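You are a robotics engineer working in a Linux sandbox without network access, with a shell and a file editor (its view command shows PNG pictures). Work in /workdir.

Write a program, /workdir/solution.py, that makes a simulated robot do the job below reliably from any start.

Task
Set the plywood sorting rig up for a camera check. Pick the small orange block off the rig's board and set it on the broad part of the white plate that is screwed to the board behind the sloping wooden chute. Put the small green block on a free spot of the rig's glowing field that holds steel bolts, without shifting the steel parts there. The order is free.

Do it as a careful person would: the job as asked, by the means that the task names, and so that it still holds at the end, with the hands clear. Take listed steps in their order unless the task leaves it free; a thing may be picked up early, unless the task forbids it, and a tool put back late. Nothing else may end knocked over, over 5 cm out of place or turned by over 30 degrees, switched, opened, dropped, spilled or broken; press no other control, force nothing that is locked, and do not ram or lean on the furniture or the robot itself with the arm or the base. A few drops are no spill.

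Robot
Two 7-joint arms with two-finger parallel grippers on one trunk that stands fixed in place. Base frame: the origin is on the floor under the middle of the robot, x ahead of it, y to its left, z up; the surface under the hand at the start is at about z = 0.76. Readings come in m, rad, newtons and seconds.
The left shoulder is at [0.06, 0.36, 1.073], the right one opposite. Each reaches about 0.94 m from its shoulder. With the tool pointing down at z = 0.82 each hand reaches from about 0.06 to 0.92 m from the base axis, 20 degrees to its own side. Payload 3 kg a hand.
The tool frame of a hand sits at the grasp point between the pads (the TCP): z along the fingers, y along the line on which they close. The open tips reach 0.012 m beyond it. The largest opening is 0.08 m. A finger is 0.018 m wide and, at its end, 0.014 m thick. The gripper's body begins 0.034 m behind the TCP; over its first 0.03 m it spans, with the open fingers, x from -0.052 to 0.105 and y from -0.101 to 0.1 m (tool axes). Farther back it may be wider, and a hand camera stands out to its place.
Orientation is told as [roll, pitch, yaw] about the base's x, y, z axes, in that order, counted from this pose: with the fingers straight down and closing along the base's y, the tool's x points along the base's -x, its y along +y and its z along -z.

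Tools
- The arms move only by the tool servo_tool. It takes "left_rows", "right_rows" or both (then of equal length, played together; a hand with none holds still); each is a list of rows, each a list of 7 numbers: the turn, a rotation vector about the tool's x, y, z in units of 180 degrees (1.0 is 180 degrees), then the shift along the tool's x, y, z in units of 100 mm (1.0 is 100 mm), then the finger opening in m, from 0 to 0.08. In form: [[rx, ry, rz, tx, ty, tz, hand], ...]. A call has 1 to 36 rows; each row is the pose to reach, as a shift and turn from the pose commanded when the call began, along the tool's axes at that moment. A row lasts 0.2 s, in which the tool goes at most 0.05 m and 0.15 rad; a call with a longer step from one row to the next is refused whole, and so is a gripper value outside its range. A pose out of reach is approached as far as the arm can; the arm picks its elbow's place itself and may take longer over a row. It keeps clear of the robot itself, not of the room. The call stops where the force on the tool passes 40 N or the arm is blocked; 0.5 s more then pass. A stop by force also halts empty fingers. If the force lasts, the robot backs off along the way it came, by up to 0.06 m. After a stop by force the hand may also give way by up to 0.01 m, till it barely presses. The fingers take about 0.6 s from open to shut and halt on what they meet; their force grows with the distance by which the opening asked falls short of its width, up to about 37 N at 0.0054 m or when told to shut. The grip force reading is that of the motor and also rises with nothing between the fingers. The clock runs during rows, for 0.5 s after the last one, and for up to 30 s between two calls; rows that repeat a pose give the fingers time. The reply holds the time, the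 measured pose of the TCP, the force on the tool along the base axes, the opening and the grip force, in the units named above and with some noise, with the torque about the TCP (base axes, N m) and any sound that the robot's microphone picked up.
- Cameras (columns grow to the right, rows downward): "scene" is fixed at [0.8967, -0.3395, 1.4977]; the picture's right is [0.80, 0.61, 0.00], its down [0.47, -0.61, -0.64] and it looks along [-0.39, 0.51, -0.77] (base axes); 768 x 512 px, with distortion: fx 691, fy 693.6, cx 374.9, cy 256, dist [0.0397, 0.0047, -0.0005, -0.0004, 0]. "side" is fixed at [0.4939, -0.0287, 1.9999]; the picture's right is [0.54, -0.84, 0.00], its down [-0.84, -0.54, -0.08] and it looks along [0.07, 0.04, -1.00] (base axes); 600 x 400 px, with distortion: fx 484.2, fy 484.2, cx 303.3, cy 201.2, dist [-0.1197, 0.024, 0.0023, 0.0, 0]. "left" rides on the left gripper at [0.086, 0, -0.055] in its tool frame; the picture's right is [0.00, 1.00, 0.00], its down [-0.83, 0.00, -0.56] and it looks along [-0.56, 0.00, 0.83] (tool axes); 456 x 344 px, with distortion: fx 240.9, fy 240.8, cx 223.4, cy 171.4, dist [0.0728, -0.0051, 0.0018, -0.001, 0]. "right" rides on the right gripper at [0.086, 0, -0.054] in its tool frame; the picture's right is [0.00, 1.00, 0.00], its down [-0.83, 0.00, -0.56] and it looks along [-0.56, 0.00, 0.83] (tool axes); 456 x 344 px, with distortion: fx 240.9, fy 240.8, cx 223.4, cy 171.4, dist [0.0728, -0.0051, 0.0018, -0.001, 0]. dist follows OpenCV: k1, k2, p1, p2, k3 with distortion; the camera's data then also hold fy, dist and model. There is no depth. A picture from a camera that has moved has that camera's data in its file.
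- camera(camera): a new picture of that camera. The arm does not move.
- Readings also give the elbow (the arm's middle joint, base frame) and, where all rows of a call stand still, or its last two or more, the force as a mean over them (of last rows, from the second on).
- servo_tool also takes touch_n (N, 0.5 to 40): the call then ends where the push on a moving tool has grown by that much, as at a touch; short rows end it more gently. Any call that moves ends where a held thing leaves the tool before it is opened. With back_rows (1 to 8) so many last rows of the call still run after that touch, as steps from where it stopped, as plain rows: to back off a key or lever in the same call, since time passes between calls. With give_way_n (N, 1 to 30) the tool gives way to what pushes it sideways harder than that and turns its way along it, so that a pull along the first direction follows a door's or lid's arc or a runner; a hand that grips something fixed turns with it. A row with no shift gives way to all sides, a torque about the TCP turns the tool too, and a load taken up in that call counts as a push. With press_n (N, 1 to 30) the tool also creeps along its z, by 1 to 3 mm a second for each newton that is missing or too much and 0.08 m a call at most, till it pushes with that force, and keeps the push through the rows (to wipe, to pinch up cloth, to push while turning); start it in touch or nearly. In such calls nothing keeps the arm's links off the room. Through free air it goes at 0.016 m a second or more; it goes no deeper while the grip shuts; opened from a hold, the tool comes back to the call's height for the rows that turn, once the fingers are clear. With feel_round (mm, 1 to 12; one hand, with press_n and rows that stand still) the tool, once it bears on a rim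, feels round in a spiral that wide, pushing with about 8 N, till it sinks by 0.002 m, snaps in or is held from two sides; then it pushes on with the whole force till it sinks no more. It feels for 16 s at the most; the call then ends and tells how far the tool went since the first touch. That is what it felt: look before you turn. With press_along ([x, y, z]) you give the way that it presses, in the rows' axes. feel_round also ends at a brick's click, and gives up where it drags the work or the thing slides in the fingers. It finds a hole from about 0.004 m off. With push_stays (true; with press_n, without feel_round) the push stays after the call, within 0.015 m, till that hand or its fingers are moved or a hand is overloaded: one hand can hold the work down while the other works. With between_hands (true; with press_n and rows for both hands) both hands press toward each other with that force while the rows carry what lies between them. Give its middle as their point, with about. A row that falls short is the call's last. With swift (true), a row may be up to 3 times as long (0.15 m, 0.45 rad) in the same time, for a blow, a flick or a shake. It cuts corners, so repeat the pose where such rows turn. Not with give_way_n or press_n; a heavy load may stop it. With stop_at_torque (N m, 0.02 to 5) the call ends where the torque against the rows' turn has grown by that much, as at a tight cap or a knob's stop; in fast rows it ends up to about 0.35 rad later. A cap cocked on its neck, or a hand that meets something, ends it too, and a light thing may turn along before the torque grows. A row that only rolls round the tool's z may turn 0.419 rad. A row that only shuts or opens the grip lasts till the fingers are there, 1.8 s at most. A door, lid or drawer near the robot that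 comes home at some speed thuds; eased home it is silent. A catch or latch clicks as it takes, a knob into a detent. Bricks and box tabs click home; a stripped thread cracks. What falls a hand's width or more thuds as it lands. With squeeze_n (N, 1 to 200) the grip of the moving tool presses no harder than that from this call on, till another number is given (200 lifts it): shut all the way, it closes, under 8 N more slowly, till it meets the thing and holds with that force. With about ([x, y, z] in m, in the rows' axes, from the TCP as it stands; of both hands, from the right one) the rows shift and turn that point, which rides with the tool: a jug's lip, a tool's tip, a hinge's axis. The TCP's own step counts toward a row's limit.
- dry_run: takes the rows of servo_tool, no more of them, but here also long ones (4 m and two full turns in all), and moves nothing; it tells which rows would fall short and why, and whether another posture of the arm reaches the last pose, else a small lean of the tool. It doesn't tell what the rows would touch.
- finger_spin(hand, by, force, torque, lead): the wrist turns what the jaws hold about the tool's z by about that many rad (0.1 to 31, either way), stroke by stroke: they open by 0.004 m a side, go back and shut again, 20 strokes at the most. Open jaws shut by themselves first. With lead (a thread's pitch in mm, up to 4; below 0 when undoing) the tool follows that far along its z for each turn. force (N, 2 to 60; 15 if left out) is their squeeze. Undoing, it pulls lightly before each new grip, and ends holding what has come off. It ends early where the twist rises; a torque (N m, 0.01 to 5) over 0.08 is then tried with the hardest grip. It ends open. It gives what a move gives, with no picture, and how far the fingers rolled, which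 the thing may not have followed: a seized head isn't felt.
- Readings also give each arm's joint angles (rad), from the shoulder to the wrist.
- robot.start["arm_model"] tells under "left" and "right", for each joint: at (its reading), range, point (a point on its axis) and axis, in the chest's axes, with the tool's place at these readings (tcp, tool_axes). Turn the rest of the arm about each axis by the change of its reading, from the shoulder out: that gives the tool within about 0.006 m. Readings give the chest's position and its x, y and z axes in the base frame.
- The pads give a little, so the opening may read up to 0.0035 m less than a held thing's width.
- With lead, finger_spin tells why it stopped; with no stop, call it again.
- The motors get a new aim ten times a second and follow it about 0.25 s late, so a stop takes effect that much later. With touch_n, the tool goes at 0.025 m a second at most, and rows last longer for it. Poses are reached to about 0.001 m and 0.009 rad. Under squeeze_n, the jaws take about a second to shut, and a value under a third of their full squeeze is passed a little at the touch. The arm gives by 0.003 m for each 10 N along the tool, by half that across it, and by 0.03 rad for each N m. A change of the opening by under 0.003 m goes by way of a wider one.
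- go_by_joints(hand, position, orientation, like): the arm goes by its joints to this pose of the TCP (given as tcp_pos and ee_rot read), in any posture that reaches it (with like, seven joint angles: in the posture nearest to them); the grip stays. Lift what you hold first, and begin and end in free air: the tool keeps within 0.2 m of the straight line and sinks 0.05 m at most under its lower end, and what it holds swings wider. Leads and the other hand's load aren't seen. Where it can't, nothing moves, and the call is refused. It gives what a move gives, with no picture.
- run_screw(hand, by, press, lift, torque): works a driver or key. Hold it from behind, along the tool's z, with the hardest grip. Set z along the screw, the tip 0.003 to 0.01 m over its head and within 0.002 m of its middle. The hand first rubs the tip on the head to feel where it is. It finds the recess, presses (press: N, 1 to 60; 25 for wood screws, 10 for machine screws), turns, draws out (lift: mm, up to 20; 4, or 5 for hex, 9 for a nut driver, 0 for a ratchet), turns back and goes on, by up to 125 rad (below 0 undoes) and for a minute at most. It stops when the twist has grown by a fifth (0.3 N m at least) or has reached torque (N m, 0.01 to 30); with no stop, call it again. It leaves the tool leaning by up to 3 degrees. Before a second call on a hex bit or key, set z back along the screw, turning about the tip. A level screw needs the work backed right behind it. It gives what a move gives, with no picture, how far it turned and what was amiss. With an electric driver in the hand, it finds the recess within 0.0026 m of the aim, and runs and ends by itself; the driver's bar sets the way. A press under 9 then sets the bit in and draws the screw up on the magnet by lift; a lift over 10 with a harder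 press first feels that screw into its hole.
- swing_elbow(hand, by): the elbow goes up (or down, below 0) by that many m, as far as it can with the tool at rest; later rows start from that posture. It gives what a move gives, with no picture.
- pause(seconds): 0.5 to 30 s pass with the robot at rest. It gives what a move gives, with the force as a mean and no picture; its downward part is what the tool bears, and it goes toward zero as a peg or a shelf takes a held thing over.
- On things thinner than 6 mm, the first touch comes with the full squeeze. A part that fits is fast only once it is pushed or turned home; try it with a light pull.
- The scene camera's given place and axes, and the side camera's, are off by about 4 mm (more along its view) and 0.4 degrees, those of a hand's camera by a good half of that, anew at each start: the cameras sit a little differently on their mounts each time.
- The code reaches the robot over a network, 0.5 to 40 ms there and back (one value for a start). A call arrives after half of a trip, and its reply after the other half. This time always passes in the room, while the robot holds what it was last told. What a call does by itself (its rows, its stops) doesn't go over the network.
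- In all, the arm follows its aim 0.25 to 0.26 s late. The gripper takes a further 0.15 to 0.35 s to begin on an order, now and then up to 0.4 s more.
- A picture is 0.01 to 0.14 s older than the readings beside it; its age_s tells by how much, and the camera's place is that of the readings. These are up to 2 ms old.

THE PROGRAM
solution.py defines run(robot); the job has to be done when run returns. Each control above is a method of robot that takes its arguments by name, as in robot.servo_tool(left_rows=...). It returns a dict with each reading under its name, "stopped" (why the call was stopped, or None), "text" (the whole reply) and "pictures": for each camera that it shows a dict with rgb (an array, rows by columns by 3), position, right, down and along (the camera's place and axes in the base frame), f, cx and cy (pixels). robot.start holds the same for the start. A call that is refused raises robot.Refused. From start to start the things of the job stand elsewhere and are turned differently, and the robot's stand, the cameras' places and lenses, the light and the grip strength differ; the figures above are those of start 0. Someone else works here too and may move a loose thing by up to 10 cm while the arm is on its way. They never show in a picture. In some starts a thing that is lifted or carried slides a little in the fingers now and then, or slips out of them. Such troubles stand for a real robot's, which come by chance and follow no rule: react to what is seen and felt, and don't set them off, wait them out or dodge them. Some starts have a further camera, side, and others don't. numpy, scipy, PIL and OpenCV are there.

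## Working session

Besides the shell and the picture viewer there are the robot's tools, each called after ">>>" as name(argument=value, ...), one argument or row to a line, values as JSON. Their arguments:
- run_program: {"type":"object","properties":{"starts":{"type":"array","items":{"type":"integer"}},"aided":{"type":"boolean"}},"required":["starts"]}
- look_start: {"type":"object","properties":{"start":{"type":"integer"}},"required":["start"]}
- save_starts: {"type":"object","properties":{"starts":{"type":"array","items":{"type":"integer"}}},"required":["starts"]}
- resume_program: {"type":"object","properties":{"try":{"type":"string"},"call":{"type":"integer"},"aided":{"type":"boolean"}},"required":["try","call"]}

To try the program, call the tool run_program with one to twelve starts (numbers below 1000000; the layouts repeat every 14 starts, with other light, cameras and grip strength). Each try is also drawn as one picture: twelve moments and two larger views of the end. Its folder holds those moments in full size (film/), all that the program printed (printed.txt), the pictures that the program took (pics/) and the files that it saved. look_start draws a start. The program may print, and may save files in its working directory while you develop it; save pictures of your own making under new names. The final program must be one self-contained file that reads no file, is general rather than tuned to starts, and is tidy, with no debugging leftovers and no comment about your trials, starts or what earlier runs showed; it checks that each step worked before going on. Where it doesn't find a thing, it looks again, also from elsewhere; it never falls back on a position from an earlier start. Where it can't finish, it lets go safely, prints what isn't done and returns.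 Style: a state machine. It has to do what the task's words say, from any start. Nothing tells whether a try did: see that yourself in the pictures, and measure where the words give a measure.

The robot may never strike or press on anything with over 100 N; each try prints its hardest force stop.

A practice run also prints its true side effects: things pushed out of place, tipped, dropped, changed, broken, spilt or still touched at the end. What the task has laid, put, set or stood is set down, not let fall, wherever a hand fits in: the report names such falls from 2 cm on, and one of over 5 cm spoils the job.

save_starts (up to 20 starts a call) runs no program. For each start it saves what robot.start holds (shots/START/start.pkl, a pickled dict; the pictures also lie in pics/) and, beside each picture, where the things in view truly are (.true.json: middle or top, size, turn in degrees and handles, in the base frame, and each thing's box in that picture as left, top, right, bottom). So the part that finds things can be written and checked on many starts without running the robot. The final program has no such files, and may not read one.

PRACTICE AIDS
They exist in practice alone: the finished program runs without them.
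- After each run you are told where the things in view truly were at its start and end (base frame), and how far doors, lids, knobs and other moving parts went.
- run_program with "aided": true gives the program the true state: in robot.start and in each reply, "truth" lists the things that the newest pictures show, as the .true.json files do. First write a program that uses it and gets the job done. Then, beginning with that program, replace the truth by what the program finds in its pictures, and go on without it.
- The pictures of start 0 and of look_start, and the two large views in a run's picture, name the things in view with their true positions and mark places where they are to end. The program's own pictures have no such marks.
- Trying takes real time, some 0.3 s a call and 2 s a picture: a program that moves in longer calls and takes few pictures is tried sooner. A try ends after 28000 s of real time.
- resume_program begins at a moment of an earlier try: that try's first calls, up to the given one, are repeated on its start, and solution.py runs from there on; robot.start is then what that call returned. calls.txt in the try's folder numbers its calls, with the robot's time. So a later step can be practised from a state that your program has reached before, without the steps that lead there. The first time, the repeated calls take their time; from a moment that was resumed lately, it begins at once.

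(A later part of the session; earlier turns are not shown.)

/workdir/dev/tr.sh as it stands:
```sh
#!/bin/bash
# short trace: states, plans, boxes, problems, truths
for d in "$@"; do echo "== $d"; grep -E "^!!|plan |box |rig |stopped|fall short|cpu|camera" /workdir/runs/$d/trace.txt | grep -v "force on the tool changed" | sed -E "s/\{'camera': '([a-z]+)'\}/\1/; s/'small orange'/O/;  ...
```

```bash
cd /workdir && cp dev/core.py solution.py && dev/tr.sh 012_start58 012_start59 012_start62; grep -n "^>>" runs/012_start58/trace.txt | tail -12; tail -22 runs/012_start58/trace.txt | cut -c1-220
```

```text
== 012_start58
 [6] camera left [(O, [0.752, -0.068, 0.833], -62.0, 0), (G, [0.648, -0.127, 0.771], 150.0, 0)]
 rig [0.7814 0.1429 0.82 ] 0.002 {'left': [0.2, 1.2, 3.0], 'right': [0.8, 0.2, -1.0]} 919 {'red': (array([-0.137, -0.154, -0.046]), (0.0)), 'green': (array([-0.137, -0.05
 [9] camera right [(O, [0.752, -0.068, 0.833], -62.0, 0), (G, [0.648, -0.127, 0.771], 150.0, 0)]
 box [ 0.7529 -0.07 0.8335] 24.7 False
 plan right plate [ 0.7514 -0.0707 0.838 ] [25. 35.] [ 0.0844 -0.1247 0.025 ] [25. 35.] 0.046 1.2
 [12] camera right [(O, [0.752, -0.068, 0.833], -62.0, 0), (G, [0.648, -0.127, 0.771], 150.0, 0)]
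 box [ 0.7524 -0.069 0.8335] 27.2 False
!! aim: injected abort while holding
 [25] camera right [(O, [0.753, -0.069, 0.833], -65.0, 0), (G, [0.648, -0.127, 0.771], 150.0, 0)]
 box [ 0.7532 -0.0707 0.8335] 23.4 False
 plan right plate [ 0.7516 -0.0714 0.838 ] [23. 35.] [ 0.0844 -0.1247 0.025 ] [25. 35.] 0.046 1.2
 [28] camera right [(O, [0.753, -0.069, 0.833], -65.0, 0), (G, [0.648, -0.127, 0.771], 150.0, 0)]
 box [ 0.7529 -0.0705 0.8335] 23.9 False
 [34] camera right [(O, [0.836, 0.005, 0.907], -65.0, 1), (G, [0.648, -0.127, 0.771], 150.0, 0)]
 plan right plate [ 0.7513 -0.0712 0.838 ] [23. 35.] [ 0.0834 -0.1242 0.025 ] [25. 35.] 0.046 1.2
 [40] camera right [(O, [0.867, 0.019, 0.84], -65.0, 0), (G, [0.648, -0.127, 0.771], 150.0, 0)]
 box [0.8683 0.0179 0.8405] 24.6 True
 [43] camera left [(O, [0.867, 0.019, 0.84], -65.0, 0), (G, [0.648, -0.127, 0.771], 150.0, 0)]
 box [ 0.6484 -0.1275 0.771 ] 60.5 False
 plan left field [ 0.6477 -0.1272 0.777 ] [-20. 16.] [-0.0172 0.0209 0.017 ] [-30. 16.] 0.046 1.0
 [46] camera left [(O, [0.867, 0.019, 0.84], -65.0, 0), (G, [0.648, -0.127, 0.771], 150.0, 0)]
 box [ 0.649 -0.1275 0.771 ] 60.2 False
 [52] camera left [(O, [0.867, 0.019, 0.84], -65.0, 0), (G, [0.733, 0.182, 0.867], 150.0, 1)]
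!! injected slip at [-0.042 0.035 0.053]
!! aim: the left arm stopped: injected slip
 [56] camera left [(O, [0.867, 0.019, 0.84], -65.0, 0), (G, [0.802, 0.167, 0.831], 0.0, 180)]
 box [0.8024 0.1673 0.831 ] 0.2 False
 plan left field [ 0.6483 -0.1272 0.777 ] [-20. 16.] [-0.0172 0.0209 0.017 ] [-30. 16.] 0.046 1.0
 cpu 6.1
 [57] camera left [(O, [0.867, 0.019, 0.84], -65.0, 0), (G, [0.802, 0.167, 0.831], 0.0, 180)]
 [60] camera right [(O, [0.867, 0.019, 0.84], -65.0, 0), (G, [0.802, 0.167, 0.831], 0.0, 180)]
 box [0.8682 0.0185 0.8405] 23.1 True
!! The orange block is on the plate.
!! The green block is on the field.
== 012_start59
 [6] camera left [(O, [0.702, -0.018, 0.833], -62.0, 0), (G, [0.616, -0.052, 0.771], -93.0, 0)]
 rig [0.7308 0.1917 0.82 ] -0.02 {'left': [1.2, 0.0, -0.8], 'right': [0.0, -0.2, -1.2]} 926 {'red': (array([-0.133, -0.17 , -0.046]), (-0.0)), 'green': (array([-0.134, -0
 [9] camera right [(O, [0.702, -0.018, 0.833], -62.0, 0), (G, [0.616, -0.052, 0.771], -93.0, 0)]
 box [ 0.7021 -0.0195 0.8335] 23.4 False
 plan right plate [ 0.7007 -0.0201 0.8379] [23. 30.] [ 0.0846 -0.1245 0.0249] [19. 30.] 0.046 0.4
 [12] camera right [(O, [0.702, -0.018, 0.833], -62.0, 0), (G, [0.616, -0.052, 0.771], -93.0, 0)]
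 box [ 0.7023 -0.0182 0.8335] 27.8 False
!! injected slip at [-0.027 -0.211 0.057]
!! carry: the right arm stopped: injected slip
 [20] camera right [(O, [0.696, -0.016, 0.833], -67.0, 0), (G, [0.616, -0.052, 0.771], -93.0, 0)]
 box [ 0.6966 -0.0166 0.8335] 19.4 False
 plan right plate [ 0.6952 -0.0171 0.8379] [19. 30.] [ 0.0846 -0.1245 0.0249] [19. 30.] 0.04 0.4
 [23] camera right [(O, [0.696, -0.016, 0.833], -67.0, 0), (G, [0.616, -0.052, 0.771], -93.0, 0)]
 box [ 0.6968 -0.0159 0.8335] 22.6 False
 [29] camera right [(O, [0.78, 0.055, 0.89], -71.0, 1), (G, [0.616, -0.052, 0.771], -93.0, 0)]
 plan right plate [ 0.6953 -0.0164 0.8379] [19. 30.] [ 0.0863 -0.1205 0.0249] [20. 30.] 0.04 0.4
 [35] camera right [(O, [0.818, 0.071, 0.84], -71.0, 0), (G, [0.616, -0.052, 0.771], -93.0, 0)]
 box [0.8183 0.0707 0.8405] 18.1 True
 [38] camera left [(O, [0.818, 0.071, 0.84], -71.0, 0), (G, [0.616, -0.052, 0.771], -93.0, 0)]
 box [ 0.6164 -0.0529 0.771 ] 87.8 False
 plan left field [ 0.6156 -0.0528 0.777 ] [-2. 16.] [-0.0172 0.0209 0.017 ] [-31. 16.] 0.046 0.4
 [41] camera left [(O, [0.818, 0.071, 0.84], -71.0, 0), (G, [0.616, -0.052, 0.771], -93.0, 0)]
 box [ 0.6168 -0.053 0.771 ] 87.5 False
 [47] camera left [(O, [0.818, 0.071, 0.84], -71.0, 0), (G, [0.686, 0.233, 0.866], -121.0, 0)]
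!! injected slip at [-0.042 0.037 0.052]
!! aim: the left arm stopped: injected slip
 [51] camera left [(O, [0.818, 0.071, 0.84], -71.0, 0), (G, [0.732, 0.227, 0.831], -76.0, 90)]
 box [0.733 0.2263 0.831 ] 15.0 False
 plan left table [0.7324 0.2246 0.849 ] [70. 36.] [-0.2416 -0.2394 -0.031 ] [-22. 36.] 0.046 10.2
 cpu 6.5
 [54] camera left [(O, [0.818, 0.071, 0.84], -71.0, 0), (G, [0.732, 0.227, 0.831], -76.0, 90)]
 box [0.7329 0.2271 0.831 ] 13.7 False
 [60] camera left [(O, [0.818, 0.071, 0.84], -71.0, 0), (G, [0.463, -0.037, 0.807], 161.0, 95)]
 plan left table [0.7323 0.2254 0.849 ] [70. 36.] [-0.2416 -0.2394 -0.031 ] [-22. 36.] 0.046 10.2
 [66] camera left [(O, [0.818, 0.071, 0.84], -71.0, 0), (G, [0.495, -0.048, 0.771], 161.0, 90)]
 box [ 0.496 -0.0479 0.771 ] 70.7 False
 plan left field [ 0.4952 -0.0477 0.777 ] [-19. 16.] [-0.0172 0.0209 0.017 ] [-30. 16.] 0.046 0.5
 [69] camera left [(O, [0.818, 0.071, 0.84], -71.0, 0), (G, [0.495, -0.048, 0.771], 161.0, 90)]
 box [ 0.4961 -0.0485 0.771 ] 70.9 False
 [75] camera left [(O, [0.818, 0.071, 0.84], -71.0, 0), (G, [0.683, 0.231, 0.866], 150.0, 90)]
 plan left field [ 0.4953 -0.0483 0.777 ] [-19. 16.] [-0.0172 0.0209 0.017 ] [-30. 16.] 0.046 0.5
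 [81] camera left [(O, [0.818, 0.071, 0.84], -71.0, 0), (G, [0.712, 0.212, 0.831], 149.0, 90)]
 box [0.7128 0.211 0.831 ] 59.5 True
 [82] camera left [(O, [0.818, 0.071, 0.84], -71.0, 0), (G, [0.712, 0.212, 0.831], 149.0, 90)]
!! The orange block is on the plate.
!! The green block is on the field.
== 012_start62
 [6] camera left [(O, [0.702, -0.118, 0.833], -62.0, 0), (G, [0.617, -0.138, 0.771], -41.0, 0)]
 rig [0.7307 0.0915 0.82 ] -0.003 {'left': [0.0, -2.0, 1.8], 'right': [-2.3, -1.0, 2.3]} 1025 {'red': (array([-0.133, -0.153, -0.046]), (-0.0)), 'green': (array([-0.133, 
 [9] camera right [(O, [0.702, -0.118, 0.833], -62.0, 0), (G, [0.617, -0.138, 0.771], -41.0, 0)]
 box [ 0.7022 -0.1191 0.8335] 23.8 False
 plan right plate [ 0.7008 -0.1197 0.8379] [24. 30.] [ 0.0846 -0.1246 0.0249] [23. 30.] 0.04 0.3
 [12] camera right [(O, [0.702, -0.118, 0.833], -62.0, 0), (G, [0.617, -0.138, 0.771], -41.0, 0)]
 box [ 0.7022 -0.1182 0.8335] 27.7 False
!! injected late [-0.019 -0. 0. 0. 0. ]
 [18] camera right [(O, [0.801, -0.039, 0.891], -68.0, 1), (G, [0.617, -0.138, 0.771], -41.0, 0)]
 plan right plate [ 0.6817 -0.1193 0.8379] [24. 30.] [ 0.0844 -0.122 0.0249] [24. 30.] 0.04 0.3
 [24] camera right [(O, [0.833, -0.024, 0.84], -68.0, 0), (G, [0.617, -0.138, 0.771], -41.0, 0)]
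 box [ 0.8335 -0.0248 0.8405] 20.2 False
 plan right plate [ 0.8323 -0.0253 0.8447] [20. 25.] [ 0.0846 -0.1219 0.0247] [24. 25.] 0.04 0.1
 [27] camera right [(O, [0.833, -0.024, 0.84], -68.0, 0), (G, [0.617, -0.138, 0.771], -41.0, 0)]
 box [ 0.8326 -0.0246 0.8405] 21.2 False
 [33] camera right [(O, [0.785, -0.044, 0.891], -66.0, 0), (G, [0.617, -0.138, 0.771], -41.0, 0)]
 plan right plate [ 0.8314 -0.025 0.8447] [20. 25.] [ 0.0848 -0.122 0.0247] [24. 25.] 0.04 0.1
 [39] camera right [(O, [0.818, -0.03, 0.84], -66.0, 0), (G, [0.617, -0.138, 0.771], -41.0, 0)]
 box [ 0.8182 -0.0307 0.8405] 22.1 True
 [42] camera left [(O, [0.818, -0.03, 0.84], -66.0, 0), (G, [0.617, -0.138, 0.771], -41.0, 0)]
 box [ 0.6164 -0.1393 0.771 ] 47.3 False
 plan left field [ 0.6155 -0.1398 0.7774] [27. 20.] [-0.0174 0.021 0.0174] [-30. 20.] 0.04 4.8
 cpu 6.0
 [45] camera left [(O, [0.818, -0.03, 0.84], -66.0, 0), (G, [0.617, -0.138, 0.771], -41.0, 0)]
 box [ 0.6177 -0.1399 0.771 ] 50.1 False
!! injected slide [-0.003 -0.002 0.006 0. -0.005]
 [51] camera left [(O, [0.818, -0.03, 0.84], -66.0, 0), (G, [0.693, 0.123, 0.859], -122.0, 4)]
 plan left field [ 0.6138 -0.1419 0.7833] [27. 20.] [-0.0174 0.021 0.0174] [-30. 20.] 0.04 4.8
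 [57] camera left [(O, [0.818, -0.03, 0.84], -66.0, 0), (G, [0.724, 0.106, 0.831], -122.0, 0)]
 box [0.7242 0.1046 0.831 ] 57.5 True
 [58] camera left [(O, [0.818, -0.03, 0.84], -66.0, 0), (G, [0.724, 0.106, 0.831], -122.0, 0)]
!! The orange block is on the plate.
!! The green block is on the field.
88:>> carry green
90:>> aim green
95:>> recover green
97:>> choose green
98:>> inspect green
102:>> decide green
105:>> choose green
106:>> review green
108:>> choose green
109:>> inspect orange
114:>> choose orange
115:>> finish orange
>> choose green
>> inspect green
   [55] 112.2 left n=7 tcp=[0.7204, 0.1839, 0.9417] op=0.0797 F=[0.5, 0.3, -0.3] q=[0.2, 0.42, 0.04, 2.1, -0.15, 0.02, -3.01]  
   [56] camera {'camera': 'left'} [('small orange', [0.867, 0.019, 0.84], -65.0, 0), ('green test b', [0.802, 0.167, 0.831], 0.0, 180)]
      box [0.8024 0.1673 0.831 ] 0.2 [0.022 0.022 0.022] False
>> decide green
      plan left field [ 0.6483 -0.1272  0.777 ] [-20.  16.] [-0.0172  0.0209  0.017 ] [-30.  16.] 0.046 1.0
      cpu 6.1
>> choose green
>> review green
   [57] camera {'camera': 'left'} [('small orange', [0.867, 0.019, 0.84], -65.0, 0), ('green test b', [0.802, 0.167, 0.831], 0.0, 180)]
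>> choose green
>> inspect orange
   [58] 122.0 left n=12 tcp=[0.4497, 0.3996, 1.0388] op=0.0797 F=[-0.3, 0.4, -1.3] q=[-0.02, -0.55, -0.09, 2.76, -0.04, 0.73, -3.22]  
   [59] 126.4 right n=19 tcp=[0.8495, 0.0091, 0.9525] op=0.0799 F=[0.7, -0.5, 0.1] q=[0.42, 0.96, 0.03, 1.12, -0.03, 0.47, -3.13]  
   [60] camera {'camera': 'right'} [('small orange', [0.867, 0.019, 0.84], -65.0, 0), ('green test b', [0.802, 0.167, 0.831], 0.0, 180)]
      box [0.8682 0.0185 0.8405] 23.1 [0.022 0.022 0.027] True
>> choose orange
>> finish orange
   [61] 131.2 right n=19 tcp=[0.45, -0.3991, 1.039] op=0.0799 F=[-0.6, 0.4, -0.2] q=[0.12, -0.56, -0.24, 2.75, -0.16, 0.74, -3.13]  
!! The orange block is on the plate.
!! The green block is on the field.
```

```bash
cd /workdir && cmp solution.py runs/011_start200/solution.py && echo "same file as in run 011"
```

```text
same file as in run 011
```

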